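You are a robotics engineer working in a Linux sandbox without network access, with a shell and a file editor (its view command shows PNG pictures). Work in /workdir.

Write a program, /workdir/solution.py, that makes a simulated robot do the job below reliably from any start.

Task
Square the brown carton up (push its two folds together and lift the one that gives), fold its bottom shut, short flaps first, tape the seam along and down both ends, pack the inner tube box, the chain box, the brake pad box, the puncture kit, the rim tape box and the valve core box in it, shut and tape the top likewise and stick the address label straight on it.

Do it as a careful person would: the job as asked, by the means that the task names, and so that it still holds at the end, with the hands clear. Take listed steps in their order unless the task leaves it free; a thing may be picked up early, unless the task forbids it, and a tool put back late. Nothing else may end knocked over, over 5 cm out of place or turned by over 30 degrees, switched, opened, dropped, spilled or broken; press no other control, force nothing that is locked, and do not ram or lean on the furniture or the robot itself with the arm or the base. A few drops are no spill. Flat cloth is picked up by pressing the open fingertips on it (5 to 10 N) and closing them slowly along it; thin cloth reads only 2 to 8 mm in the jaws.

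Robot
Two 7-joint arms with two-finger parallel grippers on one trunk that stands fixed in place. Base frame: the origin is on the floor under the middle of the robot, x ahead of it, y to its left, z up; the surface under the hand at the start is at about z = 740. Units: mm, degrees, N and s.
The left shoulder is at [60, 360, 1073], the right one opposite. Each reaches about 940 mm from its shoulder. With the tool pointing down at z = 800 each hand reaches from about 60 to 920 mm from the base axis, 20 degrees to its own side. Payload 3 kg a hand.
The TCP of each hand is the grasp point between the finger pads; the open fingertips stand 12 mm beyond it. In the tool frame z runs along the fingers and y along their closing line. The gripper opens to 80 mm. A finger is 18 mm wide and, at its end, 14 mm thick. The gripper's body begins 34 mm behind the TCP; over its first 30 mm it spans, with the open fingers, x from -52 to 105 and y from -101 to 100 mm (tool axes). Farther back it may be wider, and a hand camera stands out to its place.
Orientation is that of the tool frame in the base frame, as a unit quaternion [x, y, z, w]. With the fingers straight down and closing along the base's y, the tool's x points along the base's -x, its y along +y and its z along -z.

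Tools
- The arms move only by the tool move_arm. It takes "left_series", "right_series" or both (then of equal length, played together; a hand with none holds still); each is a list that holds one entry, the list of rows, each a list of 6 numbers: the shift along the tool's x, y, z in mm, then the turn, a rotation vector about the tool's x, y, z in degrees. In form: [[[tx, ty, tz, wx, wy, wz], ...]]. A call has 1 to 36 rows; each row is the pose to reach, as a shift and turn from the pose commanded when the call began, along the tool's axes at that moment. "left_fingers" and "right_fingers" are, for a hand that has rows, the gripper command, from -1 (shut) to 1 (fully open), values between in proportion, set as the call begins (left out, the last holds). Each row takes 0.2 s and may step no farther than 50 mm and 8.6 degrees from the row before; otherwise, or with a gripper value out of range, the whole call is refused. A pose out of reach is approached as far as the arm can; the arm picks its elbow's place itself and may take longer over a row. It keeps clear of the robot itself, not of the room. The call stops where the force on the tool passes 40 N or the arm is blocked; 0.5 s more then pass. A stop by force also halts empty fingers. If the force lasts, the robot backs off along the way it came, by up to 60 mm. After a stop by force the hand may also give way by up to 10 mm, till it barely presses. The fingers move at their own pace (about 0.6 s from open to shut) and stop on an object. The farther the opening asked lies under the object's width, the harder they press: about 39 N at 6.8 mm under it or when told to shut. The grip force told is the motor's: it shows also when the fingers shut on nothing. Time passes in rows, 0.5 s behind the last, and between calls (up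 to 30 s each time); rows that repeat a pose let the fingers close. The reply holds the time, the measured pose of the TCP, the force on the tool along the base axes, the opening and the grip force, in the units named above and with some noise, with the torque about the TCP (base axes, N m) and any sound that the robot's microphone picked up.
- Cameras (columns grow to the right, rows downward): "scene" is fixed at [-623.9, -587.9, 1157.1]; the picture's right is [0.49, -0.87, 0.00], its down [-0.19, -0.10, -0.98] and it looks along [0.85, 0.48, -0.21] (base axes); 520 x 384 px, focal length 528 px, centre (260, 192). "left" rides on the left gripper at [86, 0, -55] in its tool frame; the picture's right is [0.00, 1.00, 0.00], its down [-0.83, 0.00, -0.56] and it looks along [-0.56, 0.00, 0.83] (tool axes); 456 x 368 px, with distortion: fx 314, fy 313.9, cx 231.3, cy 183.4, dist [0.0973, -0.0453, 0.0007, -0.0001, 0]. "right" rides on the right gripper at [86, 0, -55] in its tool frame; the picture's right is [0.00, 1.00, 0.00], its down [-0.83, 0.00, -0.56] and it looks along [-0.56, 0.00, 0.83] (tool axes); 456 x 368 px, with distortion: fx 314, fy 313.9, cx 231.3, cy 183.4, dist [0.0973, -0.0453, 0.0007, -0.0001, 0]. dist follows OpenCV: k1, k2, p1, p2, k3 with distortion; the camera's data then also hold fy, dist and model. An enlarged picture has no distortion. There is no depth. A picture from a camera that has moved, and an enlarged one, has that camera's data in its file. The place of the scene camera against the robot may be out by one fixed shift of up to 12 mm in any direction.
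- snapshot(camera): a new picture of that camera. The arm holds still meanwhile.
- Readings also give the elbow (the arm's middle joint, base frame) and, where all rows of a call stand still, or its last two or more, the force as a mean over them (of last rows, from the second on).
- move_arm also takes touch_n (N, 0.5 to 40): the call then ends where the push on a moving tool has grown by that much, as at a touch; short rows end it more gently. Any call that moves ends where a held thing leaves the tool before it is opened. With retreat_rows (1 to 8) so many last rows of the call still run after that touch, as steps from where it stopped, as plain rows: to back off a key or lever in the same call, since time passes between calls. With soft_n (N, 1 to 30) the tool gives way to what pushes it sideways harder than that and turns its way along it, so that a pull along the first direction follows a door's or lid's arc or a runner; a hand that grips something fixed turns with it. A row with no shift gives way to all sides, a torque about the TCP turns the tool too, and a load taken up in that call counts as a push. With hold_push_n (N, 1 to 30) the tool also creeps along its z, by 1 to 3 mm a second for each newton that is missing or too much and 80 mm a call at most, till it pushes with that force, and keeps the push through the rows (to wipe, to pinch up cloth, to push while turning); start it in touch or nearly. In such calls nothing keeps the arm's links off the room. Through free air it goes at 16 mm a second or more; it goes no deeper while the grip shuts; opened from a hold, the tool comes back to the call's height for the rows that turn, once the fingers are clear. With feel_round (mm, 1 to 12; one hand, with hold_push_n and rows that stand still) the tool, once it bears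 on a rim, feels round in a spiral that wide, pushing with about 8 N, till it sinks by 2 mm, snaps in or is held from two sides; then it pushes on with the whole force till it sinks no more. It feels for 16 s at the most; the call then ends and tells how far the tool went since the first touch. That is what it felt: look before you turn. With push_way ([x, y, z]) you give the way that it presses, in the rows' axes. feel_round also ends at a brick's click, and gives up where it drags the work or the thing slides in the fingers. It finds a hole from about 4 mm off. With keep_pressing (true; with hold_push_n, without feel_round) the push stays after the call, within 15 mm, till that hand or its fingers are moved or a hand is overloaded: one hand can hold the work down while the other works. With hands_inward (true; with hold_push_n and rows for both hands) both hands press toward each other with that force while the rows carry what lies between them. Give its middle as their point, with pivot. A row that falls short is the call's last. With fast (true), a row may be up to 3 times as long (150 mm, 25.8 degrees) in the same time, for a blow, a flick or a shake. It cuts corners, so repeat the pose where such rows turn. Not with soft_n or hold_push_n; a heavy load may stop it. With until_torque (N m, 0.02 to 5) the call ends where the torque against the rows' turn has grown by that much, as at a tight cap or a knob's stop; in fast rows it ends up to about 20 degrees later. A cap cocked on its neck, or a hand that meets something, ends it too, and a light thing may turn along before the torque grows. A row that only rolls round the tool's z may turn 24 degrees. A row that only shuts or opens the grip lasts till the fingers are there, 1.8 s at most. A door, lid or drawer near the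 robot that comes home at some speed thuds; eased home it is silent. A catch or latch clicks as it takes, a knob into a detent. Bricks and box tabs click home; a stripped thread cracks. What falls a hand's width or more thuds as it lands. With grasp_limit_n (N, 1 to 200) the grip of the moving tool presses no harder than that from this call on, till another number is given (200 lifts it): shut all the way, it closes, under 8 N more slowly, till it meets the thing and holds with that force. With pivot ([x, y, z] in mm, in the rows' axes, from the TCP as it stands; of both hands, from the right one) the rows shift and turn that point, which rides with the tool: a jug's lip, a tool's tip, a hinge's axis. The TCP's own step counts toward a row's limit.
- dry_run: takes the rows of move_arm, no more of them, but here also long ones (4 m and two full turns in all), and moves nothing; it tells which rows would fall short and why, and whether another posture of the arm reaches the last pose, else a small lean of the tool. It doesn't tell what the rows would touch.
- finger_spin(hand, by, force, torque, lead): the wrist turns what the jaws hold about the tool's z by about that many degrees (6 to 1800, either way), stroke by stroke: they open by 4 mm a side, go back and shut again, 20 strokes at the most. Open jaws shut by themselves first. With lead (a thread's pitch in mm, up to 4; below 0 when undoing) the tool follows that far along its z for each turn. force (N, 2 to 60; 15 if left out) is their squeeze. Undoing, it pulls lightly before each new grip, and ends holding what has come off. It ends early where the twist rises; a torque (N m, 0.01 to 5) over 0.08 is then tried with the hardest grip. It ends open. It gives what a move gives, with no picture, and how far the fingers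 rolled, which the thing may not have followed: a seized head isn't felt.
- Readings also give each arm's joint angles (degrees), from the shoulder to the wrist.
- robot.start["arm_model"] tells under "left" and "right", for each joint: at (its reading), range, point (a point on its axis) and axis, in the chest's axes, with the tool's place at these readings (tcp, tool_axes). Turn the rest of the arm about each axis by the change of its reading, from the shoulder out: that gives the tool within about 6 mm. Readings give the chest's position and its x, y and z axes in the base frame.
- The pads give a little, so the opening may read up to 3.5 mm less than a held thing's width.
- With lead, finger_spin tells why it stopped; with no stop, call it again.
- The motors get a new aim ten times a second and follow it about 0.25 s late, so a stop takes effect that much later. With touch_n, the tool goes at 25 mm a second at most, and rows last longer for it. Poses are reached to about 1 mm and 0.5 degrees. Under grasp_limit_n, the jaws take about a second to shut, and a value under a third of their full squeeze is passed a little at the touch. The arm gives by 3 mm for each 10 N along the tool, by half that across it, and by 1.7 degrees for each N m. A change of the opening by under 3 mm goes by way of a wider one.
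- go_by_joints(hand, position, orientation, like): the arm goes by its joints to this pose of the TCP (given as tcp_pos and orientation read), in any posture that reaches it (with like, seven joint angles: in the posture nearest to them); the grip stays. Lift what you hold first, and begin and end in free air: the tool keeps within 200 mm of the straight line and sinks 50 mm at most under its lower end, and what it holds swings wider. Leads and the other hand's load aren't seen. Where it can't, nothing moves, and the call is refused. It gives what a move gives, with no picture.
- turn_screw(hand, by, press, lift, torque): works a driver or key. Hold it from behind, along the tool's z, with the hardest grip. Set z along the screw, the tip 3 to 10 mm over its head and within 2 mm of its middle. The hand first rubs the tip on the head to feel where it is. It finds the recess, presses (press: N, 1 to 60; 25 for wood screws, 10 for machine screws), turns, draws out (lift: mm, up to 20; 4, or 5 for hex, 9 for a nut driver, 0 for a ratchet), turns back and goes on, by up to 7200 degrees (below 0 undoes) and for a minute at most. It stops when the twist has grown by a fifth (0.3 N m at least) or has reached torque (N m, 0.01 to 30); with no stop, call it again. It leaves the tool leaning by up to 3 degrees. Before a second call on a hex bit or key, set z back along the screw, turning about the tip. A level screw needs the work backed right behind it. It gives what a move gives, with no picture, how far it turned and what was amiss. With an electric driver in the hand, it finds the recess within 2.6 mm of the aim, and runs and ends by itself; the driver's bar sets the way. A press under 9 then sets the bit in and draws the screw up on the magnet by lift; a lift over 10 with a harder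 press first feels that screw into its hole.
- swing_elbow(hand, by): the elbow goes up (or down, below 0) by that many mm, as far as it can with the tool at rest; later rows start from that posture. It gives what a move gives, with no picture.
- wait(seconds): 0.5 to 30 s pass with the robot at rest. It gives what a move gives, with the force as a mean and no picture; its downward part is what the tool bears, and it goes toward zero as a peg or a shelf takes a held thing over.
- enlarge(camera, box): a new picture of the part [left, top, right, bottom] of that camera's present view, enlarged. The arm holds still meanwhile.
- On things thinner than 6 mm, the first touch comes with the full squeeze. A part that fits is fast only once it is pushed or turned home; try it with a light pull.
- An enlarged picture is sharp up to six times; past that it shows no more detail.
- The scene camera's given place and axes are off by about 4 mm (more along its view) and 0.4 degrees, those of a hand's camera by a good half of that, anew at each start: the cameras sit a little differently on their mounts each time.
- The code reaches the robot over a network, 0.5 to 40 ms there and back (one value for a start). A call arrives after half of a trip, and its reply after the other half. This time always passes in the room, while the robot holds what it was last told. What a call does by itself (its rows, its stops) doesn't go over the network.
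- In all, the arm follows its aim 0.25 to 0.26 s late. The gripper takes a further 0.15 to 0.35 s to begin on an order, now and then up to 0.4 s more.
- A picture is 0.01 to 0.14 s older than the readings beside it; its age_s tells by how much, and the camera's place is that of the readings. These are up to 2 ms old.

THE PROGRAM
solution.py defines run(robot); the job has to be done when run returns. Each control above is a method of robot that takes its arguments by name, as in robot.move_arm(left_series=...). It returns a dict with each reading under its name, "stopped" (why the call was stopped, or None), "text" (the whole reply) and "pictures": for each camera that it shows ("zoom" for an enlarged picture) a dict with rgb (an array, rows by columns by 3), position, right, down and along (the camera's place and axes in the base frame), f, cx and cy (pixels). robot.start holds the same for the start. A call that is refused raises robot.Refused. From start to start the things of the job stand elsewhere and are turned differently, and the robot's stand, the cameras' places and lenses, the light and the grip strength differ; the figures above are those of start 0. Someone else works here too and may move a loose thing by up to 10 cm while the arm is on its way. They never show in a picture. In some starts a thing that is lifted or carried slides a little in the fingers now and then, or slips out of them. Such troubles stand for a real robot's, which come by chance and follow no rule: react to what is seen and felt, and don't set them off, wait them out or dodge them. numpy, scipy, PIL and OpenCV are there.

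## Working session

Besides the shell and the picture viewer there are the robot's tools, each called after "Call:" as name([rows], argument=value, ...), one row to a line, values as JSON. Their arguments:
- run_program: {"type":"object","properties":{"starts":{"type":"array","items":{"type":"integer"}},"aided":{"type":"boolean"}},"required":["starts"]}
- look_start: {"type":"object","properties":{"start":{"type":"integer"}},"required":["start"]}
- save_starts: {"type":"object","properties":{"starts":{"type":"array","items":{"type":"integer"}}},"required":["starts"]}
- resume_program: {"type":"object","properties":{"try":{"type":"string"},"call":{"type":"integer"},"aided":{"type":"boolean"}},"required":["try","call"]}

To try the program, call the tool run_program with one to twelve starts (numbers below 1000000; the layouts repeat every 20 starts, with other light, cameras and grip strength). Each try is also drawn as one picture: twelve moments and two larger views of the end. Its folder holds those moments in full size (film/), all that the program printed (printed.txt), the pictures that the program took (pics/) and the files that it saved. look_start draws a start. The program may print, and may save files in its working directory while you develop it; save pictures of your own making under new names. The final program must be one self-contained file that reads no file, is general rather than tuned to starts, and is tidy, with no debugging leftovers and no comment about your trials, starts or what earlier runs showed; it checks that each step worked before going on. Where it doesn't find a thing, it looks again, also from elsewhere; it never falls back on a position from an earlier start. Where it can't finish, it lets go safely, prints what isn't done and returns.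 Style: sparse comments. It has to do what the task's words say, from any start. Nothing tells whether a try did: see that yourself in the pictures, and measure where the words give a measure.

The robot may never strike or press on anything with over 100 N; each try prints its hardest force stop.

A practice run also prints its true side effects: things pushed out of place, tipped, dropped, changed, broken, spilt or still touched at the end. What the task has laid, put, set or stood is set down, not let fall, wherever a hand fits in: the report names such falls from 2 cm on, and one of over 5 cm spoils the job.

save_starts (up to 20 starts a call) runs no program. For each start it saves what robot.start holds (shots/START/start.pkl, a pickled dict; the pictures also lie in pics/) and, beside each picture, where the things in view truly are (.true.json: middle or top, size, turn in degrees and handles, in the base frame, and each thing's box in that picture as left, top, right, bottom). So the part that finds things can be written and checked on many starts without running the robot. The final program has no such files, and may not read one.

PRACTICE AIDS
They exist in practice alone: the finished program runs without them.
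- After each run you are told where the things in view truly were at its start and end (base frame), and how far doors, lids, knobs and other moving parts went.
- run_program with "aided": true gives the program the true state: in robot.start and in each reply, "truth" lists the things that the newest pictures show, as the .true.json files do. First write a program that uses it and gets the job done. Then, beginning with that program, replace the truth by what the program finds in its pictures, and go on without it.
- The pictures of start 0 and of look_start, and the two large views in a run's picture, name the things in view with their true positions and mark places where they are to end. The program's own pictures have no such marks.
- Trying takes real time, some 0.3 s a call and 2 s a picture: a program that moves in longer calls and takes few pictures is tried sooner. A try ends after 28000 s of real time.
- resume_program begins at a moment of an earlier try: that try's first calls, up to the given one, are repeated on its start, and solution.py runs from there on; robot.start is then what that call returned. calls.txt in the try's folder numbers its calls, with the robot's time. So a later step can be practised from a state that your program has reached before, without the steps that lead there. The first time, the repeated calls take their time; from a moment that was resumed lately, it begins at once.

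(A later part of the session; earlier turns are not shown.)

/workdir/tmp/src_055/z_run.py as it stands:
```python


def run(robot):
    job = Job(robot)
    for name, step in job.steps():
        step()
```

```bash
cd /workdir && cat src/e_poses.py src/z_run.py && cat dev/b.py
```

```text
# ---------------------------------------------------------------- hand poses in the carton's frame
# side is 1 for the left hand and -1 for the right one; press is how far the aim lies inside the card.

TUBE_STANDING = vec(0, 78.5, 126.5), rot(Z, -90) @ rot(Y, 90)
TUBE_GRIP, END_GRIP = 104, 100
GUN_GRIP = vec(-184, 33, 2), DOWN
GUN_PICK = GUN_GRIP[0], rot(X, -8) @ DOWN
PARKED = {'left': (vec(430, 400, 1080), DOWN), 'right': (vec(430, -400, 1080), DOWN)}
LABEL_GRIP_SEED = -34, 8, 2, 161, 80, 56, -31
PACKING = {  # place of the box's underside, roll and pitch there, pitch and offset of the grasp
    'puncture kit': ((-52, -32, 8), 18, 8, -4, 24),
    'rim tape box': ((-56, 36, 8), 22, 16, 18, -12),
    'valve core box': ((49, 39, 8), 20, 16, 18, -12),
    'brake pad box': ((50, -31, 8), 18, 8, 2, 25),
    'inner tube box': ((3, 0, 4), 0, 8, 8, 0),
    'chain box': ((3, 0, 46), 0, 4, 4, 0),
}


def on_fold(side, x, twist, opening, tip, hinge, press, dz=0):
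    """On a fold of the flat carton, opened by `opening`, its lower long wall tipped by `tip` about y = hinge."""
    if side > 0:
        p = vec(x, hinge + 220 * cos(tip) + 3.5 * sin(min(opening, 90)) - press, 2.5 + 220 * sin(tip) + dz)
        return touch(p, lean(Y, np.clip(opening - tip - 48, 0, 70)), (-9, 0, 12))
    p = vec(x, hinge - 150 * cos(opening - tip) + press, 4.4 + 150 * sin(opening - tip) + dz)
    twist *= np.interp(opening, (25, 60), (1, 0))
    return touch(p, rot(X, 9 + tip) @ rot(Z, twist) @ DOWN, (-9 * np.clip(twist / 5, -1, 1), -40, 12))


def squaring(slide):
    """The arguments of on_fold while the carton is opened, pressed past square and let down; its hinge slides."""
    opening = [(a, np.interp(a, (35, 60, 80, 100, 130, 160), (0, 17, 28, 35, 42, 40)),
                -110 - slide * np.interp(a, (0, 40, 100, 130), (0, 0.23, 0.73, 0.91)),
                np.interp(a, (8, 20, 60, 90), (7, 3.5, 2, 1))) for a in (4, 6, 8, 11, 14, 17, *range(20, 131, 5), 134)]
    return opening, [(a, tip, -110 - slide * (1.18 - a / 500), 1)
                     for a, tip in ((140, 34), (130, 28), (120, 21), (110, 14), (101, 8))]


def on_tube(side, press, rolls):
    return touch(vec(0, side * (113.5 - press), TUBE_GRIP), rot(Y, rolls[side < 0]) @ lean(side * Y, 48), (-9, 0, 12))


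def on_end(side, press, height, tilt):
    edge = -9 if tilt < 90 else 9
    return touch(vec(side * (113.5 - press), 0, height - edge), lean(side * X, tilt), (edge, 0, 12))


def on_short(side, rim, a, off=0, away=0):
    """One finger on the outer face of a short flap that is folded inward by a."""
    hinge, out, along, face = flap_frame('short', side, rim, a)
    tilt = np.interp(a, (130, 170), (15, 5))
    R = frame(-Z * cos(tilt) - out * sin(tilt), Y)
    if a < 0:
        return touch(hinge + 72 * along + (1 + off) * face + away * out, R, (0, -side * 58, -10))
    p = hinge + np.interp(a, (0, 30, 110, 150), (50, 42, 42, 33)) * along + (1 + off) * face + away * out
    return rest(R, -side * 40, -side * 54, p, face)


def on_long(side, rim, a, off=0, away=0):
    """Both fingers on the outer face of a long flap that is folded inward by a."""
    hinge, out, along, face = flap_frame('long', side, rim, a)
    if a < -28:
        return touch(hinge + 76 * along + (3.5 + off) * face + away * out, lean(out, 28), (-9, 0, -18))
    return rest(lean(out, 28), -30, 30, hinge + 45 * along + (3.5 + off) * face + away * out, face)


def in_flap(side, kind, a, off=0):
    """Both fingers on the inner face of a top flap that is bent outward by a."""
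    hinge, out, along, face = flap_frame(kind, side, RIM_UPRIGHT, -a)
    return rest(lean(out, 15), -27, 27, hinge + (HINGE[kind][3] - 20) * along - off * face, -face)


def on_shorts(dz):
    return rest(lean(Y, 8), -40, 40, vec(0, 48, RIM_UPRIGHT - 0.5 + dz), Z)


def on_seam(rim, dz):
    return touch(vec(-60, 0, rim + 3.5 + dz), lean(X, 0))


def beside_seam(rim, dz):
    return rest(lean(Y, 45), -30, 30, vec(20, 58, rim + 3.5 + dz), Z)


def taping(rim, x, z, tilt):
    """The hand that holds the gun's roller at x along the seam and z over the rim, its handle tilted ahead."""
    ahead, behind = X * sin(tilt) - Z * cos(tilt), X * cos(tilt) + Z * sin(tilt)
    return mul((vec(x, 0, rim + z), np.column_stack([ahead, behind, np.cross(ahead, behind)])), GUN_GRIP)


def on_label(p, curl=52):
    """The fingers at the label's free end, coming from its right side, the end bent up by `curl`."""
    closing, along = vec(sin(curl), 0, cos(curl)), vec(-cos(curl), 0, sin(curl))
    return touch(vec(*p), frame(Y - along, Y + along))


def box_grasp(name, size):
    pitch, offset = PACKING[name][3:]
    offset = np.clip(offset, 12 - size[0] / 2, size[0] / 2 - 12)
    return touch(vec(0, offset, size[2] / 2 - 12), lean(Y, -pitch))


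def box_release(name, size):
    """The hand that sets a box down in the carton, tilted so that the hand's body stays over the opening."""
    (x, y, z), roll, pitch = PACKING[name][:3]
    grasp = box_grasp(name, size)
    R = rot(Y, -roll * np.sign(x)) @ lean(Y, -pitch) @ grasp[1].T
    return mul((vec(x, y, z + np.abs(R[2]) @ (size[1], size[0], size[2]) / 2), R), grasp)


def flipping(start, end, k):
    """The carton's pose and the hands' tilt when the share k of the turn from bottom up to upright is done."""
    level = between(start, end, k)
    R = level[1] @ rot(X, 180 * k)
    return (level[0] + 190 * Z - R[:, 2] * END_GRIP, R), np.interp(k, (0, 0.35, 0.7, 1), (54, 90, 90, 116))


def both(pose, *cases):
    """The poses of the left and of the right hand for each case."""
    return [[pose(side, *case) for case in cases] for side in (1, -1)]


def joined(*works):
    return [sum(poses, []) for poses in zip(*works)]


def carried(hands, *cartons):
    return [[mul(carton, pose) for carton in cartons for pose in poses] for poses in hands]


def run(robot):
    job = Job(robot)
    steps = job.steps()
    for done, (name, step) in enumerate(steps):
        try:
            job.attempt(name, step)
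        except Failed as trouble:
            print(f'Stopped, because {trouble}. Not done:', '; '.join(name for name, _ in steps[done:]))
            return
    print('The carton is packed, taped and labelled.')
"""b.py [final] [last=N] [v=N] [from=TRY:STEP] [x=file]"""
import sys,glob,base64,pickle
o=dict((a.split('=')+[''])[:2] for a in sys.argv[1:])
src=''.join(open(f).read() for f in sorted(glob.glob('/workdir/src/[a-z]_*.py')))
if 'final' not in o:
    res=''
    if 'from' in o:
        t,i=o['from'].split(':'); d=glob.glob('/workdir/runs/%s*'%t); assert len(d)==1,d
        raw=open('%s/ck%02d.pkl'%(d[0],int(i)),'rb').read(); res=base64.b64encode(raw).decode(); print('try',d[0].split('/')[-1],'call',pickle.loads(raw)['n'])
    src+='\nRESUME=%r\nLAST=%s\nVERBOSE=%s\n'%(res,o.get('last',99),o.get('v',1))+open('/workdir/dev/wrap.py').read()
    if 'x' in o: src+=open(o['x']).read()
open('/workdir/solution.py','w').write(src); compile(src,'s','exec')
```

```bash
cd /workdir && sed -n 1,330p src/f_job.py
```

```text
# ---------------------------------------------------------------- the job

SURVEY = (((440, 330), (440, -300)), ((680, 330), (680, -300)), ((680, 20), None), ((440, 20), None))
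SPLAYED = -66
FOOT = wire(block((-113.5, 113.5), (-78.5, 78.5), (10,)), 14)


def place_of(pose):
    return vec(*pose[0][:2], bearing(pose[1][:, 0]))


def box_solid(p):
    return solid(spot(*p[:3]), (-p[3] / 2, p[3] / 2), (-p[4] / 2, p[4] / 2), (0, p[5]))


def gun_grasp(p):
    return mul(spot(*p, GUN_Z), GUN_PICK)


class Job:
    """What is known about the bench, and the steps. Each step looks before it acts and may be run again."""

    def __init__(self, robot):
        self.bot = Robot(robot)
        self.flat = self.tube = self.carton = self.gun = self.label = self.leaflet = self.edge = None
        self.rim, self.flaps = RIM_BOTTOM_UP, vec(0, 0, 0, 0)
        self.goods, self.fallen = {}, set()
        self.gun_home = None
        self.clamped, self.held = False, {}  # held: by hand, the pose and opening with which its load is put back

    # ---- looking

    def scan(self, offset=(0, 0)):
        views = []
        for targets in SURVEY:
            poses = {hand: camera_pose(vec(*np.add(xy, offset), TABLE), -X, 14 + (xy[0] - 440) / 22, 495)
                     for hand, xy in zip(HANDS, targets) if xy}
            self.bot.travel(**poses, gaps=80)
            views += [self.bot.look(hand) for hand in poses]
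        return views

    def seek(self, what, finder, *sources):
        """What the finder makes of the first set of views in which it finds the thing."""
        for source in sources:
            found = finder(source())
            if found is not None:
                return found
        raise Failed(f'the {what} is not to be seen')

    def look_around(self, pose, height, turn=0, distance=430):
        """Pictures from both hands, one on each side of something of that height."""
        poses = [camera_pose(up(pose, height / 2)[0], side * heading(90 + turn), 36, distance) for side in (1, -1)]
        self.bot.travel(*poses, gaps=80)
        return [self.bot.look(hand) for hand in HANDS]

    def around(self, pose, height):
        return [functools.partial(self.look_around, pose, height, *case) for case in ((0, 430), (-25, 480), (20, 480))]

    def see_carton(self):
        p = self.seek('carton', lambda views: find_carton(views, self.rim, place_of(self.carton), self.flaps),
                      *self.around(self.carton, self.rim + 40))
        self.carton, self.shear, self.flaps = spot(*p[:3]), p[3], p[4:]

    def is_free(self, p, name):
        """Whether a box could stand at p, given the other things on the bench."""
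        return (p[0] > self.edge - 20 and np.linalg.norm(p[:2] - self.flat[0][:2]) < 620
                and clearance(vec(*p[:2], TABLE + 10)[None], self.solids(name, carton=True)) > 4)

    def close_in(self, what, hand, place, finder, grasp, height, gap):
        """Hovers over a loose thing until it is seen where it was expected, and returns its place."""
        def hover(dz, opening):
            pose = grasp(place)
            over = up(pose, dz)
            while clearance(hand_points(over, opening), self.solids(what, carton=True)) < 0:
                over = up(over, 40)
            self.bot.travel(**{hand: over}, gaps=opening, then={hand: [pose]})
            return [self.bot.look(hand)]
        for _ in range(4):
            before, place = place, self.seek(what, lambda views: finder(views, place),
                                             lambda: hover(height, gap), lambda: hover(300, 80), self.scan)
            if np.linalg.norm(place[:2] - before[:2]) < 15:
                return place
        raise Failed(f'the {what} is not seen twice in one place')

    def survey(self):
        scans = [functools.cache(functools.partial(self.scan, offset)) for offset in ((0, 0), (-70, 90), (60, -70))]
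        self.edge = find_edge(scans[0]())
        self.flat = spot(*self.seek('flat carton', find_flat, *scans))
        self.gun = self.seek('tape gun', find_gun, *scans)
        self.label = self.seek('address label', find_label, *scans)
        self.leaflet = find_leaflet(scans[0](), self.flat[0][:2] + (290, -40))
        self.goods = {}
        for name in sorted(GOODS, key=lambda name: (GOODS[name][1] is None, -GOODS[name][0][0])):
            self.goods[name] = self.seek(name, lambda views: find_box(views, name, lambda p: self.is_free(p, name)), *scans)

    # ---- planning

    def solids(self, but=None, carton=False):
        """The things that stand on the bench."""
        gun = spot(*self.gun, GUN_Z)
        found = [box_solid(p) for name, p in self.goods.items() if name != but]
        found.append(solid(spot(*self.label), (-57, 85), (-60, 60), (0, 75)))
        if but != 'tape gun':
            found += [solid(gun, (-295, -163), (19, 41), (-30, 13)), solid(gun, (-70, 14), (-14, 22), (-30, 28)),
                      solid(gun, (-175, -60), (15, 75), (-30, -26)), solid(gun, (-105, -105), (57, 57), (-30, 28), 52.5)]
        if self.leaflet is not None:
            found.append(solid(mul(spot(*self.leaflet), (0 * Z, rot(Y, 36))), (0, 200), (-230, 230), (0, 330)))
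        if carton and self.carton is None:
            found.append(solid(self.flat, (-127, 127), (-260, 110), (0, 20)))
        elif carton:
            found.append(solid(self.carton, (-114, 114), (-79, 79), (0, self.rim)))
            for (kind, side), a in zip(FLAPS, self.flaps):
                hinge, out, along, face = flap_frame(kind, side, self.rim, a)
                half = 108 if kind == 'long' else 73
                flap = mul(self.carton, (hinge, np.column_stack([np.cross(along, face), along, face])))
                found.append(solid(flap, (-half, half), (0, 76), (0, 4)))
        return found

    def plan(self, now, yaws, work, more=lambda place: 0):
        """A free place for the standing carton, near `now`, at which the hands can reach the poses of `work`."""
        solids = self.solids()
        places = [spot(x, y, yaw) for x in np.arange(max(self.edge + 60, 380), 640, 24) for y in range(-120, 201, 24) for yaw in yaws]
        places = [(0.01 * np.linalg.norm(place[0] - now[0]) + crowding(apply(place, FOOT), solids, 20)
                   + max(0, self.edge + 5 - apply(place, FOOT)[:, 0].min()) / 6 + more(place), place) for place in places]
        places = sorted(places, key=lambda pair: pair[0])[:300]
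        strain = sum(self.bot.arm[hand].strain([mul(place, pose) for _, place in places for pose in poses])
                     .reshape(len(places), -1).max(1) for hand, poses in zip(HANDS, work))
        points = np.vstack([hand_points(pose, 80) for poses in work for pose in poses])
        options = [(cost + extra, place) for (cost, place), extra in zip(places, strain)]
        return choose(options, lambda place: [crowding(apply(place, points), solids)])[1]

    def station(self):
        """The place at which the long flaps are folded and the seam is taped."""
        rim = self.rim
        work = joined(both(on_end, (-20, rim - 27, 15)), both(on_long, (rim, min(self.flaps[2:]), 0, 30), (rim, 90)),
                      [[on_seam(rim, 0), beside_seam(rim, 0)],
                       [taping(rim, *case) for case in ((150, 30, 0), (140, -52, 0), (-127, -60, 56), (-160, 83, 20))]])
        hand = hand_points(gun_grasp(self.gun), 55)
        gun = apply(mul(taping(rim, 145, -52, 0), inv(GUN_GRIP)), np.vstack([disc(0, 0, 15, (-28, 28)), disc(-105, 57, 53, (-28, 28))]))
        solids = self.solids()

        def more(place):
            return (crowding(hand, [solid(place, (-114, 114), (-79, 79), (0, rim + 60))], 20) + crowding(apply(place, gun), solids)
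                    + abs(bearing(place[1][:, 0]) - 36) / 8)
        return self.plan(self.carton, range(18, 55, 6), work, more)

    # ---- taking and leaving things

    def clamp(self, carton, grip, later, hands=HANDS, gap=80, want=11):
        """Takes the carton between both hands with grip(side, press), and returns their poses in its frame."""
        def at(press):
            return dict(zip(hands, carried(both(grip, (press,)), carton)))
        self.bot.travel(**{hand: poses[0] for hand, poses in at(-18).items()}, gaps=gap,
                        then=dict(zip(hands, carried(both(grip, (2,)), carton, *later))))
        across, press = unit(grip(1, 0)[0] - grip(-1, 0)[0]) @ carton[1].T, 2
        while press < 16:
            self.bot.move(**at(press), step=8, hold=2)
            force = (self.bot.force(hands[0]) - self.bot.force(hands[1])) @ across / 2
            if force > want:
                self.clamped = True
                return both(grip, (press,))
            press += (want + 2.5 - force) / 3.2
        raise Failed('the hands do not get hold of the carton')

    def set_down(self, place, held, clear, hands=HANDS):
        self.bot.move(**dict(zip(hands, carried(held, up(place, 7)))), step=20)
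        self.bot.move(**dict(zip(hands, carried(held, place))), step=3, hold=1)
        self.clamped = False
        self.bot.move(**dict(zip(hands, carried(clear, place))), step=7)

    def carry(self, goal):
        def grip(side, press):
            return on_end(side, press, self.rim - 27, 15)
        way = [between(self.carton, goal, k) for k in np.linspace(0, 1, 8)]
        lift = 7 if clearance(np.vstack([apply(place, FOOT) for place in way]), self.solids()) > 8 else 68
        held = self.clamp(self.carton, grip, [up(way[4], lift), goal])
        self.bot.move(*carried(held, *(up(place, lift) for place in way)), step=20)
        self.carton = goal
        self.set_down(goal, held, both(grip, (-20,)))

    def sweep(self, pose, cases, **options):
        self.bot.move(*carried(both(pose, *cases), self.carton), **options)

    def start_at(self, pose, first, last, gap):
        begins, ends = zip(*carried(both(pose, first, last), self.carton))
        self.bot.travel(*begins, gaps=gap, then={hand: [end] for hand, end in zip(HANDS, ends)})

    def pick(self, what, hand, grasp, width, opening):
        bot = self.bot
        bot.travel(**{hand: up(grasp, 45)}, gaps=opening)
        bot.move(**{hand: grasp}, step=12)
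        bot.move(gaps={hand: 0}, hold=5)
        if abs(bot.gap(hand) - width) > 4.5:
            bot.move(gaps={hand: opening}, hold=3)
            raise Failed(f'the {what} is not in the hand')
        self.held[hand] = grasp, opening

    def put(self, hand, pose, opening, leeway=np.inf):
        """Lowers what the hand holds until it touches, and leaves it there."""
        bot = self.bot
        bot.travel(**{hand: up(pose, 28)}, then={hand: [pose]})
        bot.move(**{hand: up(pose, -10)}, step=4, touch_n=3.5)
        if bot.pose(hand)[0][2] - pose[0][2] > leeway:
            raise Failed('something is in the way')
        bot.move(gaps={hand: opening}, hold=3)
        del self.held[hand]
        bot.move(**{hand: up(bot.aim[hand], 110)}, step=30)

    def let_go(self):
        """Sets down what the hands hold and draws them back from the work."""
        bot = self.bot
        for hand in HANDS:
            bot.settle(hand)
        if self.clamped:
            self.clamped = False
            bot.move(*(up(bot.aim[hand], -200) for hand in HANDS), step=5, touch_n=6)
            apart = 22 * unit(bot.aim['left'][0] - bot.aim['right'][0])
            bot.move(shift(bot.aim['left'], apart), shift(bot.aim['right'], -apart), step=8)
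        back = [shift(pose, -20 * pose[1][:, 2] * (hand not in self.held)) for hand, pose in bot.aim.items()]
        levels = bot.above + 40, bot.above + (200 if 'right' in self.held else 40)
        bot.move(*([pose, at_height(pose, max(pose[0][2], z))] for pose, z in zip(back, levels)), step=20)
        if 'left' in self.held:
            self.put('left', *self.held['left'])
        if 'right' in self.held:
            self.put_gun_back()

    # ---- the steps

    def hands_at(self, carton):
        """The hands that take the +y and the -y side of the flat or lying carton."""
        return HANDS if carton[1][1, 1] > -0.4 else HANDS[::-1]

    def plan_clamp(self, tube):
        """The cost and the rolls of the two hands for taking the lying carton by its ends."""
        solids, plans = self.solids(), []
        for hand, side in zip(self.hands_at(tube), (1, -1)):
            def troubles(roll):
                pose = mul(tube, on_tube(side, -18, (roll, roll)))
                yield crowding(hand_points(pose, 72), solids)
                yield self.bot.arm[hand].strain([pose])[0]
            plans.append(choose([(abs(roll + 35) / 6, roll) for roll in (-35, -25, -15, -45)], troubles))
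        costs, rolls = zip(*plans)
        return sum(costs), rolls

    def square(self):
        """Pushes the two folds together, lifts the one that gives, and presses past square so that it stays."""
        if self.tube is not None:
            p = find_tube(self.look_around(self.tube, 157), place_of(self.tube))
            if p is not None and abs(p[3]) < 35:
                self.tube, self.shear = spot(*p[:3]), p[3]
                return
            self.tube = None
        p = self.seek('flat carton', lambda views: find_flat(views, self.flat[0][:2]),
                      *self.around(mul(self.flat, (-75 * Y, np.eye(3))), 0), self.scan)
        self.flat = flat = spot(*p)
        bot, hands, solids = self.bot, self.hands_at(flat), self.solids()

        def crowded(touches):
            return [crowding(hand_points(mul(flat, on_fold(side, *touches, 2, 0, -110, -6)), gap), solids, 10) * weight
                    for side, gap, weight in ((1, 40, 0.1), (-1, 80, 0.4))]
        touches = choose([(abs(x + 10) / 30 + abs(twist) / 15, (x, twist))
                          for x in range(-42, 43, 12) for twist in range(-60, 61, 20)], crowded)[1]
        slide = choose([(abs(slide - 90) / 30, slide) for slide in (70, 90, 110, 150)],
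                       lambda slide: self.plan_clamp(mul(flat, (-slide * Y, np.eye(3))))[:1])[1]
        opening, lowering = squaring(slide)

        def folds(*cases):
            return dict(zip(hands, carried(both(on_fold, *((*touches, *case) for case in cases)), flat)))
        # Coming from over the carton, the fingers can't land on something that lies beside a fold.
        bot.travel(**{hand: poses[0] for hand, poses in folds((2, 0, -110, 12, 60)).items()},
                   gaps=dict(zip(hands, (40, 80))), then=folds(*opening[::7]))
        seen, share = fit([(v, v.card, flat_model) for v in map(bot.look, HANDS)], p, (15, 15, 10))
        if share < 0.3 or np.linalg.norm(seen[:2] - p[:2]) > 12:
            raise Failed('the flat carton has been moved')
        bot.move(**folds((2, 0, -110, 12, 14), (2, 0, -110, -7, 14), (2, 0, -110, -7, 8)), step=12)
        bot.move(**folds((2, 0, -110, -7)), step=4, hold=1)
        bot.move(**folds((2, 0, -110, 7)), step=2, hold=2)
        self.tube, bot.above = mul(flat, (-slide * Y, np.eye(3))), TABLE + 190
        bot.move(**folds(*opening), step=10, hold=2)
        bot.move(**folds(*lowering), step=10, hold=2)
        plus, minus = folds((92, 5, -110 - slide, -10), (92, 5, -110 - slide, -12, 8), (92, 5, -110 - slide, -70, 50)).values()
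        bot.move(**dict(zip(hands, (plus[0], minus[1]))), step=4)
        bot.move(**dict(zip(hands, (up(plus[0], 100), minus[2]))))
        self.see_tube()
        if abs(self.shear) > 35:
            raise Failed('the carton does not stay open')

    def see_tube(self):
        p = self.seek('squared carton', lambda views: find_tube(views, place_of(self.tube)), *self.around(self.tube, 157))
        self.tube, self.shear = spot(*p[:3]), p[3]

    def stand_up(self):
        """Stands the tube on its top flaps."""
        if self.carton is not None:
            return
        tube = mul(self.tube, (TUBE_GRIP * sin(self.shear) * Y, np.eye(3)))
        hands, rolls = self.hands_at(tube), self.plan_clamp(tube)[1]
        order = 1 if hands == HANDS else -1
        standing = mul((0 * Z, rot(Z, 90 - 90 * order)), TUBE_STANDING)
        work = joined(carried(both(on_tube, (-15, rolls)), standing)[::order], both(on_short, (self.rim, 0), (self.rim, 170)),
                      both(on_end, (-20, self.rim - 27, 15)))
        goal = self.plan(tube, range(72, 97, 8), work)
        grip = TUBE_GRIP * Z, np.eye(3)
        ends = mul(tube, grip), mul(mul(goal, standing), grip)
        way = [mul(at_height(between(*ends, k), TABLE + 215), inv(grip)) for k in np.linspace(0, 1, 13)]
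        held = self.clamp(tube, lambda side, press: on_tube(side, press, rolls), [*way[::4], mul(goal, standing)], hands, 72, 8)
        self.bot.above = TABLE + 280
        self.bot.move(**dict(zip(hands, carried(held, *way))), step=25)
        self.carton = goal
        self.set_down(mul(goal, standing), held, both(on_tube, (-20, rolls)), hands)
        self.see_carton()

    def fold_shorts(self):
        """Bends both short flaps in so far that they stay down."""
        rim, end = self.rim, 170 if self.rim == RIM_BOTTOM_UP else 135
        begin = round(min(self.flaps[:2])) if min(self.flaps[:2]) < -15 else 0
        self.start_at(on_short, (rim, begin, 0, 20), (rim, end), 80)
        self.sweep(on_short, [(rim, a) for a in (*range(begin, 0, 8), *range(5, end, 10), end)], step=10, hold=2)
        self.sweep(on_short, [(rim, a) for a in range(end, 69, -15)], step=20)
        self.flaps[:2] = 90 if rim == RIM_BOTTOM_UP else 70
        self.see_carton()
        if min(self.flaps[:2]) < 50:
            raise Failed('the short flaps do not stay down')

    def to_station(self):
        self.carry(self.station())
        self.see_carton()
```

```bash
cd /workdir && sed -n 331,600p src/f_job.py; cat dev/wrap.py
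```

```text
    def fold_longs(self):
        """Folds both long flaps over the short ones; they spring back about half way."""
        bot, rim, carton = self.bot, self.rim, self.carton
        begin = [round(a) if a < -15 else 0 for a in self.flaps[2:]]

        def arc(side, a):
            return [mul(carton, on_long(side, rim, b)) for b in (*range(a, 0, 8), *range(0, 91, 10))]
        if rim == RIM_BOTTOM_UP:
            self.start_at(on_long, (rim, min(begin), 0, 20), (rim, 90), 60)
            bot.move(arc(1, min(begin)), arc(-1, min(begin)), step=10, hold=2)
        else:
            # The goods keep the short flaps from being bent far in, so one hand holds them down at first.
            bot.travel(mul(carton, on_shorts(40)), mul(carton, on_long(-1, rim, begin[1], 0, 30)), gaps={'left': 80, 'right': 60})
            bot.move(left=mul(carton, on_shorts(-4)), step=12, hold=1)
            bot.move(right=arc(-1, begin[1]) + [mul(carton, on_long(-1, rim, 90, -3.5))], step=10, hold=2)
            beside = mul(carton, on_long(1, rim, begin[0], 0, 30))
            bot.move(left=[mul(carton, on_shorts(90)), up(beside, 100), beside], gaps=60)
            bot.move(left=arc(1, begin[0]), step=10, hold=2)
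        self.sweep(on_long, [(rim, 90, -3.5)], hold=2)
        self.sweep(on_long, [(rim, 70), (rim, 50), (rim, 30), (rim, 30, 20)], step=15)
        self.flaps[2:] = 42
        self.see_carton()
        if min(self.flaps[2:]) < 28:
            raise Failed('the long flaps do not stay in')

    def take_gun(self):
        self.gun = self.close_in('tape gun', 'right', self.gun, find_gun, gun_grasp, 110, 50)
        if self.gun_home is None:
            self.gun_home = self.gun
        grasp = gun_grasp(self.gun)
        self.pick('tape gun', 'right', grasp, 22.5, 50)
        self.gun = self.gun_home
        self.held['right'] = gun_grasp(self.gun_home), 55
        self.bot.move(right=up(grasp, 60), step=15)
        self.bot.move(right=up(grasp, 300))

    def put_gun_back(self):
        if self.gun_home is None:
            return
        self.bot.travel(left=camera_pose(up(self.carton, 100)[0], Y, 36, 430))
        if 'right' not in self.held and self.gun is not self.gun_home:
            self.take_gun()
        if 'right' in self.held:
            self.bot.move(right=up(gun_grasp(self.gun), 300), step=30)
            self.put('right', *self.held['right'])
        self.gun_home = None

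    def hold_flaps(self):
        """Presses both long flaps flat with the left hand, closing the fingers so that they don't slide."""
        bot, begin = self.bot, np.clip(min(self.flaps[2:]) - 2, 34, 50)
        r = (35 + 3.5 * cos(begin)) / sin(begin)
        bot.travel(left=mul(self.carton, on_seam(self.rim, 80)), gaps=80)
        for a in (begin, 54, 65, 77, 90):
            dz = r * cos(a) + 3.5 * sin(a) - 3.5 - 1.5 * (a > begin)
            bot.move(left=mul(self.carton, on_seam(self.rim, dz)), gaps=2 * (75 - r * sin(a) + 3.5 * cos(a)))
        bot.move(left=mul(self.carton, on_seam(self.rim, -6)), step=3, hold=2)

    def lay_tape(self):
        """Rolls the tape up the far end, along the seam and down the near end, and cuts it there."""
        bot, rim, carton = self.bot, self.rim, self.carton

        def roll(*cases, step=6, turn=7.5):
            bot.move(right=[mul(carton, taping(rim, *case)) for case in cases], step=step, turn=turn, hold=1)
            return (bot.force('right') - weight) @ carton[1]
        weight = 0
        bot.move(right=mul(carton, shift(taping(rim, 140, 63, 0), -100 * Y)), step=25)
        weight = carton[1] @ roll((150, 30, 0), (142, -52, 0), (136, -52, 0), step=25)
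        x = 133
        while roll((x, -52, 0))[0] < 4:
            x -= 2.5
            if x < 108:
                raise Failed('the roller does not meet the carton')
        roll((x, 0, 0), step=8)
        roll(*((x - 9 + 9 * cos(a), 3.5 + 9.5 * sin(a), 0) for a in range(0, 91, 15)), step=5)
        z = 13
        for x in (100, 88, 76):
            z -= (8 - roll((x, z, 0))[2]) / 3
        aside = vec(-40, 110, rim + 83), lean(heading(45), 20)
        bot.move(left=[up(bot.aim['left'], 60), mul(carton, aside), mul(carton, beside_seam(rim, 40))])
        bot.move(left=mul(carton, beside_seam(rim, -6)), gaps=50, step=8, hold=1)
        for x, tilt in ((40, 0), (0, 10), (-40, 25), (-80, 42), (-104, 56)):
            z -= (8 - roll((x, z, tilt), step=8)[2]) / 3
        x = -135
        force = roll((-112, z - 1, 56), (-124, z, 56), (-134, 6, 56), (x, -27, 56), step=4)
        while force[0] > -2.5:
            x += 1.5
            if x > -112:
                raise Failed('the roller does not meet the carton')
            force = roll((x, -27, 56))
        for z in (-21, -27, -34, -42, -51, -60):
            x += np.clip((4 + roll((x, z, 56))[0]) / 4, -2, 0.7)
        for tilt in (50, 44, 40, 36, 32, 28, 24, 20):
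            force = roll((x, -60, tilt), turn=2)
            if bot.heard('snap'):
                break
            x += np.clip((5 + force[0]) / 1.6, -4, 0.7)
        roll((-160, -60, tilt), step=5)
        roll((-160, 83, 20), step=15)
        bot.move(left=up(bot.aim['left'], 80))

    def tape(self):
        """Tapes the seam, unless the flaps are held shut already."""
        if min(self.flaps[2:]) < 78:
            self.take_gun()
            self.hold_flaps()
            self.lay_tape()
            self.flaps[:] = 90
        self.put_gun_back()
        self.see_carton()
        if min(self.flaps[2:]) < 78:
            raise Failed('the tape does not hold the flaps shut')

    def turn_over(self):
        """Turns the carton upright, and sets it down where the goods can be reached beside its open flaps."""
        rim, stay = RIM_UPRIGHT, (0 * Z, np.eye(3))
        if self.rim == rim:
            return

        def turning(k, press=-15):
            carton, tilt = flipping(stay, stay, k)
            return carried(both(on_end, (press, END_GRIP, tilt)), up(carton, {0: END_GRIP - 190, 1: -11 - END_GRIP}.get(k, 0)))
        self.carry(self.plan(self.carton, range(78, 103, 12), joined(both(on_end, (-20, self.rim - 27, 15)), turning(0), turning(0.5))))
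        self.see_carton()
        work = joined(turning(1), both(in_flap, ('long', 115), ('short', 120)), both(on_short, (rim, SPLAYED, 0, 20), (rim, 135)),
                      [[box_release(name, size) for name, (size, _) in GOODS.items()][::2], []])
        goods = [box_solid(p) for p in self.goods.values()]
        spread = np.vstack([wire(block((-180, 180), (-73, 73), (10,)), 25), wire(block((-108, 108), (-148, 148), (10,)), 25)])
        goal = self.plan(self.carton, range(66, 103, 12), work, lambda place: crowding(apply(place, spread), goods, 60) / 3)
        held = self.clamp(self.carton, lambda side, press: on_end(side, press, END_GRIP, 54), [])
        press = 113.5 - apply(held[0][0], (-9, 0, 12))[0]
        way = [carried(both(on_end, (press, END_GRIP, tilt)), carton)
               for carton, tilt in (flipping(self.carton, goal, k) for k in np.linspace(0, 1, 25))]
        self.bot.move(*joined(*way), turn=6)
        self.carton, self.rim, self.flaps, self.bot.above = goal, rim, vec(0, 0, 0, 0), TABLE + 205
        self.set_down(mul(goal, (178 * Z, rot(X, 180))), *(both(on_end, (p, END_GRIP, 116)) for p in (press, -25)))
        self.see_carton()

    def splay(self):
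        """Bends the top flaps outward, out of the way of the hand."""
        for kind, end in (('long', 115), ('short', 120)):
            self.start_at(in_flap, (kind, 0, 12), (kind, end), 26)
            self.sweep(in_flap, [(kind, a) for a in (*range(0, end, 10), end)], step=12, hold=2)
            self.sweep(in_flap, [(kind, a) for a in range(end, 40, -15)], step=25)
        self.flaps[:] = SPLAYED
        self.see_carton()
        if max(self.flaps) > -45:
            raise Failed('the top flaps do not stay open')

    def plan_grasp(self, name, p):
        size, solids, arm = p[3:], self.solids(name, carton=True), self.bot.arm['left']
        turns = (0, 90, 180, 270) if size[0] == size[1] else (90, 270)
        options = [(abs(roll) / 4, mul((vec(*p[:2], TABLE + size[2] / 2), rot(Z, p[2] + turn) @ rot(Y, roll)), box_grasp(name, size)))
                   for turn in turns for roll in (0, -8, 8, -15, 15)]
        strain, twist = arm.strain([pose for _, pose in options]), arm.split(mul(self.carton, box_release(name, size)))[2]
        return choose([(cost + more + abs(arm.split(pose)[2] - twist) / 200, pose) for (cost, pose), more in zip(options, strain)],
                      lambda pose: [crowding(np.vstack([hand_points(up(pose, dz), size[1] + 14) for dz in (0, 30, 60, 90)]), solids, 8)])[1]

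    def pack(self, name):
        bot, fallen = self.bot, name in self.fallen
        if np.linalg.norm(bot.aim['right'][0] - PARKED['right'][0]) > 20:
            bot.travel(right=PARKED['right'])
        try:
            p = self.close_in(name, 'left', self.goods[name], lambda views, near: find_box(views, name, lambda q: self.is_free(q, name), near, fallen),
                              functools.partial(self.plan_grasp, name), 150 if fallen else 45, min(80, self.goods[name][4] + 16))
        except Failed:
            # What slipped over the open carton and is nowhere on the bench has fallen into it.
            if not fallen or bot.reply['stopped'] or np.linalg.norm(self.goods[name][:2] - self.carton[0][:2]) > 190:
                raise
        else:
            self.goods[name] = p
            self.pick(name, 'left', self.plan_grasp(name, p), p[4] - 1, p[4] + 16)
            self.put('left', mul(self.carton, box_release(name, p[3:])), p[4] + 8, 45)
        del self.goods[name]

    def take_label(self):
        bot = self.bot

        def over_label(distance):
            bot.travel(right=camera_pose(vec(*self.label[:2], LABEL_Z), -X, 25, distance), gaps=80)
            return [bot.look('right')]
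        self.label = self.seek('address label', lambda views: find_label(views, self.label), lambda: over_label(260), lambda: over_label(400))
        end = mul(spot(*self.label, LABEL_Z), (-57 * X, np.eye(3)))

        def peel(*cases):
            return [mul(end, on_label((x, 0, z))) for x, z in cases]
        bot.go('right', shift(peel((0, 93))[0], -20 * Y), LABEL_GRIP_SEED)
        bot.move(right=peel((-8, 23), (-4, 3), (14, 3)), gaps=44, step=15)
        for x, z, gap in ((14, 3, 24), (16, 9, 14), (19, 17, 8), (27, 28, 7), (29, 31, 0)):
            bot.move(right=peel((x, z)), gaps=gap, hold=2)
        bot.move(right=peel((28, 43), (40, 73), (60, 113), (60, 220)), step=10)

    def stick_label(self):
        """Lays the label along the seam, its far end first, and presses it down all along."""
        bot, carton, top = self.bot, self.carton, RIM_UPRIGHT + 3.5

        def lay(*cases):
            return [mul(carton, on_label((x, -33, top + z), curl)) for x, z, curl in cases]

        def press(x, dz):
            return mul(carton, rest(lean(Y, 50), -19, 19, vec(x, -22, top + dz), Z))
        self.take_label()
        bot.travel(left=mul(carton, (vec(25, 150, 210), lean(Y, 50))), gaps=10)
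        bot.move(right=lay((1, 170, 52), (1, 100, 52)), step=25)
        bot.move(right=lay((1, 87, 52), (-23, 68, 54), (-36, 44, 58), (-40, 31, 58)), step=5, hold=1)
        bot.move(left=[mul(carton, (vec(25, 80, 170), lean(Y, 50))), press(25, 15)])
        bot.move(left=press(25, -4), step=5, hold=1)
        bot.move(gaps={'right': 26}, hold=2)
        bot.move(right=shift(bot.aim['right'], carton[1] @ (-20, -60, 2)), step=4)
        bot.move(left=press(25, 60), right=up(bot.aim['right'], 150))

    def rub_label(self):
        views = self.look_around(self.carton, self.rim)
        p = find_label(views, place_of(self.carton), TABLE + RIM_UPRIGHT + 3.5)
        if p is None:
            raise Failed('the label is not to be seen on the carton')
        label = spot(*p[:2], place_of(self.carton)[2], TABLE + RIM_UPRIGHT + 3.5)
        dabs = [mul(label, rest(lean(Y, 0), -19, 19, vec(x, 0, dz), Z)) for x in (36, 0, -36) for dz in (12, -4, -4, 12)]
        self.bot.travel(up(dabs[0], 30), PARKED['right'], gaps=10)
        for k in range(0, 12, 4):
            self.bot.move(left=dabs[k:k + 2], step=8, hold=1)
            self.bot.move(left=dabs[k + 3], step=8)
        self.see_carton()
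        if abs(wrap(p[2] - place_of(self.carton)[2], 90)) > 8:
            raise Failed('the label is crooked')

    def recover(self, trouble):
        """Notes where a dropped thing has to be looked for, frees the hands and looks at the carton again."""
        if isinstance(trouble, Dropped):
            hand = 'left' if 'left hand' in str(trouble) else 'right'
            below = self.bot.pose(hand)
            if self.held.pop(hand, None) and hand == 'right':
                self.gun = vec(*mul(below, inv(GUN_GRIP))[0][:2], self.gun[2])
            elif hand == 'left':
                name = next(name for name in GOODS if name in self.goods)
                self.goods[name][:2] = below[0][:2]
                self.fallen.add(name)
        self.let_go()
        if self.carton is not None:
            self.see_carton()
        elif self.tube is not None:
            with contextlib.suppress(Failed):
                self.see_tube()

    def attempt(self, name, step, tries=4):
        for left in reversed(range(tries)):
            try:
                return step()
            except Failed as trouble:
                print(f'{name}: {trouble}')
                self.recover(trouble)
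                if not left:
                    raise

    def steps(self):
        return [('find the things', self.survey), ('square the carton', self.square), ('stand it bottom up', self.stand_up),
                ('fold the short bottom flaps', self.fold_shorts), ('move it within reach of the tape gun', self.to_station),
                ('fold the long bottom flaps', self.fold_longs), ('tape the bottom', self.tape),
                ('turn it upright', self.turn_over), ('open the top flaps', self.splay),
                *((f'pack the {name}', functools.partial(self.pack, name)) for name in GOODS),
                ('look at the carton', self.see_carton),
                ('fold the short top flaps', self.fold_shorts), ('move it within reach of the tape gun', self.to_station),
                ('fold the long top flaps', self.fold_longs), ('tape the top', self.tape),
                ('stick the label on', self.stick_label), ('press the label down', self.rub_label)]

# ================= dev wrapper
import sys, pickle, base64, time, builtins, traceback
np.set_printoptions(precision=1, suppress=True, linewidth=200)
_log = open('log.txt', 'w')
def print(*a): builtins.print(*a); log('PRINT', *a)
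def log(*a): builtins.print(*a, file=_log, flush=True)
class Proxy:
    def __init__(s, r, n=0, start=None):
        s.r, s.n, s.Refused, s.truth, s.t = r, n, r.Refused, {}, 0
        s.start = {**(start or {}), **r.start}
    def __getattr__(s, name):
        def call(**k):
            rep = getattr(s.r, name)(**k); s.n += 1; s.t = rep.get('time_s', s.t)
            if name in ('snapshot', 'enlarge'):
                for t in rep.get('truth') or []: s.truth[t['name']] = t; t['n'] = s.n
            elif name != 'dry_run' and (VERBOSE or rep.get('stopped')):
                log('    %d %s %.0fs' % (s.n, name[:4], s.t), *['%s %s F%s g%.0f%s %s' % (h[0], np.round(rep[h + '_tcp_pos']).astype(int), vec(*rep[h + '_ft_force']), rep[h + '_finger_gap'], ' T%s' % np.round(100 * vec(*rep[h + '_torque']) @ Rotation.from_quat(rep[h + '_orientation']).as_matrix()).astype(int) if h == 'right' and 18 < rep[h + '_finger_gap'] < 25 else '', np.round(rep[h + '_joint angles']).astype(int).tolist() if VERBOSE > 1 or rep.get('stopped') else '') for h in HANDS if VERBOSE > 1 or rep.get('stopped') or h + '_series' in k or k.get('hand') == h], str(rep.get('stopped') or '')[:150])
            if name == 'dry_run' and 'every row' not in rep['text']: log('    %d DRY' % s.n, rep['text'][:260])
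            snd = [l for l in rep.get('text', '').split('\n') if 'sound' in l.lower() or 'heard' in l.lower()]
            if snd and set(snd[0][7:].split(', ')) != {'rip'}: log('    %d SOUND' % s.n, snd)
            return rep
        return call
def true_carton(px):
    T = px.truth; o = []
    if 'brown carton' in T:
        t = T['brown carton']; o.append('C%s y%s t%s' % (t['centre'], t['yaw'], t['tilt']))
    for n, t in sorted(T.items()):
        if 'now' in t and t['n'] >= px.n - 1: o.append('%s=%g' % (''.join(w[0] for w in n.split()[2:]), t['now']))
    return ' '.join(o)
def shot(px, tag, views, parts):
    ims = []
    for v in views:
        im = v.rgb.copy()
        if parts is not None:
            for p in outline_points(v, parts)[3]: cv2.circle(im, (int(round(p[0])), int(round(p[1]))), 1, (255, 0, 255), -1)
        ims.append(im)
    cv2.imwrite('v%03d_%s.png' % (px.n, tag), np.hstack(ims)[:, :, ::-1])
    pickle.dump([(v.picture, v.tool, v.gap_, v.hidden) for v in views], open('v%03d_%s.pkl' % (px.n, tag), 'wb'))
_vi = View.__init__
def _vi2(s, picture, tool, gap, mount=np.zeros(6), hidden=()):
    _vi(s, picture, tool, gap, mount, hidden); s.picture, s.gap_, s.hidden = picture, gap, hidden
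View.__init__ = _vi2
def terr(px, name, xy, yaw, per=180):
    t = px.truth.get(name)
    return '' if not t else 'err %s %.1f' % (np.array(xy) - t['centre'][:2], wrap(yaw - t['yaw'], per))
def hook(px):
    g = globals()
    def wrapf(name, model, extra):
        f = g[name]
        def w(views, *a, **k):
            t0 = time.process_time(); p = f(views, *a, **k)
            log('  %d %s' % (px.n, name), a[0] if a and isinstance(a[0], str) else '', None if p is None else vec(*p), '' if p is None and name != 'find_carton' else extra(p, *a), '%.1fs' % (time.process_time() - t0))
            if len(views) < 4 or p is None or name == 'find_flat': shot(px, name[5:], views, None if p is None else model(p, *a))
            return p
        g[name] = w
    def flat_err(p, *a):
        t = px.truth.get('brown carton'); return terr(px, 'brown carton', p[:2], p[2] - 90, 360)
    def carton_err(p, *a):
        t = px.truth.get('brown carton')
        if not t or p is None: return true_carton(px)
        d = (vec(*t['centre'][:2], 0) - vec(*p[:2], 0)) @ rot(Z, p[2])
        return 'err [%.1f %.1f] %.1f | ' % (d[0] - 0 * sin(p[3]), abs(d[1]) - 76.75, wrap(p[2] - t['yaw'], 180)) + true_carton(px)
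    wrapf('find_flat', lambda p, *a: flat_model(p), flat_err)
    wrapf('find_tube', lambda p, *a: tube_model(p), lambda p, *a: flat_err(p) + ' ' + true_carton(px))
    wrapf('find_carton', lambda p, rim, *a: carton_model(rim)(p), carton_err)
    wrapf('find_gun', lambda p, *a: gun_model(p), lambda p, *a: terr(px, 'red tape gun', apply(spot(*p), (-140, 48, 0))[:2], p[2]))
    wrapf('find_label', lambda p, near=None, z=LABEL_Z: rigid(LABEL, z=z)(p), lambda p, *a: terr(px, 'address label', p[:2], p[2] - 90))
    wrapf('find_box', lambda p, n, *a: box_model(p[3:])(p), lambda p, n, *a: terr(px, n, p[:2], p[2], 90 if 'rim' in n else 180))
    plan = Job.plan
    def plan2(s, *a, **k):
        t0 = time.process_time(); r = plan(s, *a, **k); log('  plan', place_of(r), 'cost %.1f' % LASTC[0], '%.1fs' % (time.process_time() - t0)); return r
    Job.plan = plan2
    ft = g['fit']
    def fit2(sights, guess, spread, *a):
        r = ft(sights, guess, spread, *a)
        if sys._getframe(1).f_code.co_name == 'square': log('  hover', r[0] - guess, 'share %.2f' % r[1]); shot(px, 'hover', [s[0] for s in sights], flat_model(r[0]))
        return r
    g['fit'] = fit2
    ch = g['choose']
    def ch2(*a):
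        r = ch(*a); LASTC[0] = r[0]
        if not isinstance(r[1], tuple) or np.ndim(r[1][0]) == 0: log('  choose', r)
        return r
    g['choose'] = ch2
LASTC = [0]
def run(robot):
    ck = pickle.loads(base64.b64decode(RESUME)) if RESUME else None
    px = Proxy(robot, ck['n'] if ck else 0, ck and ck['start']); hook(px)
    job = Job(px); first = 0
    if ck:
        job.__dict__.update(ck['job']); job.bot.__dict__.update(ck['bot']); first = ck['i']
    try:
        if 'experiment' in globals(): return experiment(job, px)
        for i, (name, step) in enumerate(job.steps()):
            if i < first: continue
            if i > LAST: break
            pickle.dump({'n': px.n, 'i': i, 'start': {k: px.start[k] for k in ('arm_model', 'chest position')},
                         'job': {k: v for k, v in job.__dict__.items() if k != 'bot'},
                         'bot': {k: getattr(job.bot, k) for k in ('aim', 'above', 'mount')}}, open('ck%02d.pkl' % i, 'wb'))
            log('== %d %s (call %d, %.0fs)' % (i, name, px.n, px.t))
            if hasattr(job, 'attempt'): job.attempt(name, step)
            else: step()
        log('DONE', px.n, px.t)
    except Exception as e:
        log('FAILED', repr(e), [(f.name, f.lineno) for f in traceback.extract_tb(e.__traceback__)][1:])
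        for h in HANDS: log('   ', h, job.bot.pose(h)[0], 'aim', job.bot.aim[h][0], np.round(job.bot.reply[h + '_joint angles']))
    for cam in ('scene', 'left', 'right'):
        cv2.imwrite('end_%s.png' % cam, px.snapshot(camera=cam)['pictures'][cam]['rgb'][:, :, ::-1])
    log('end', true_carton(px))
```

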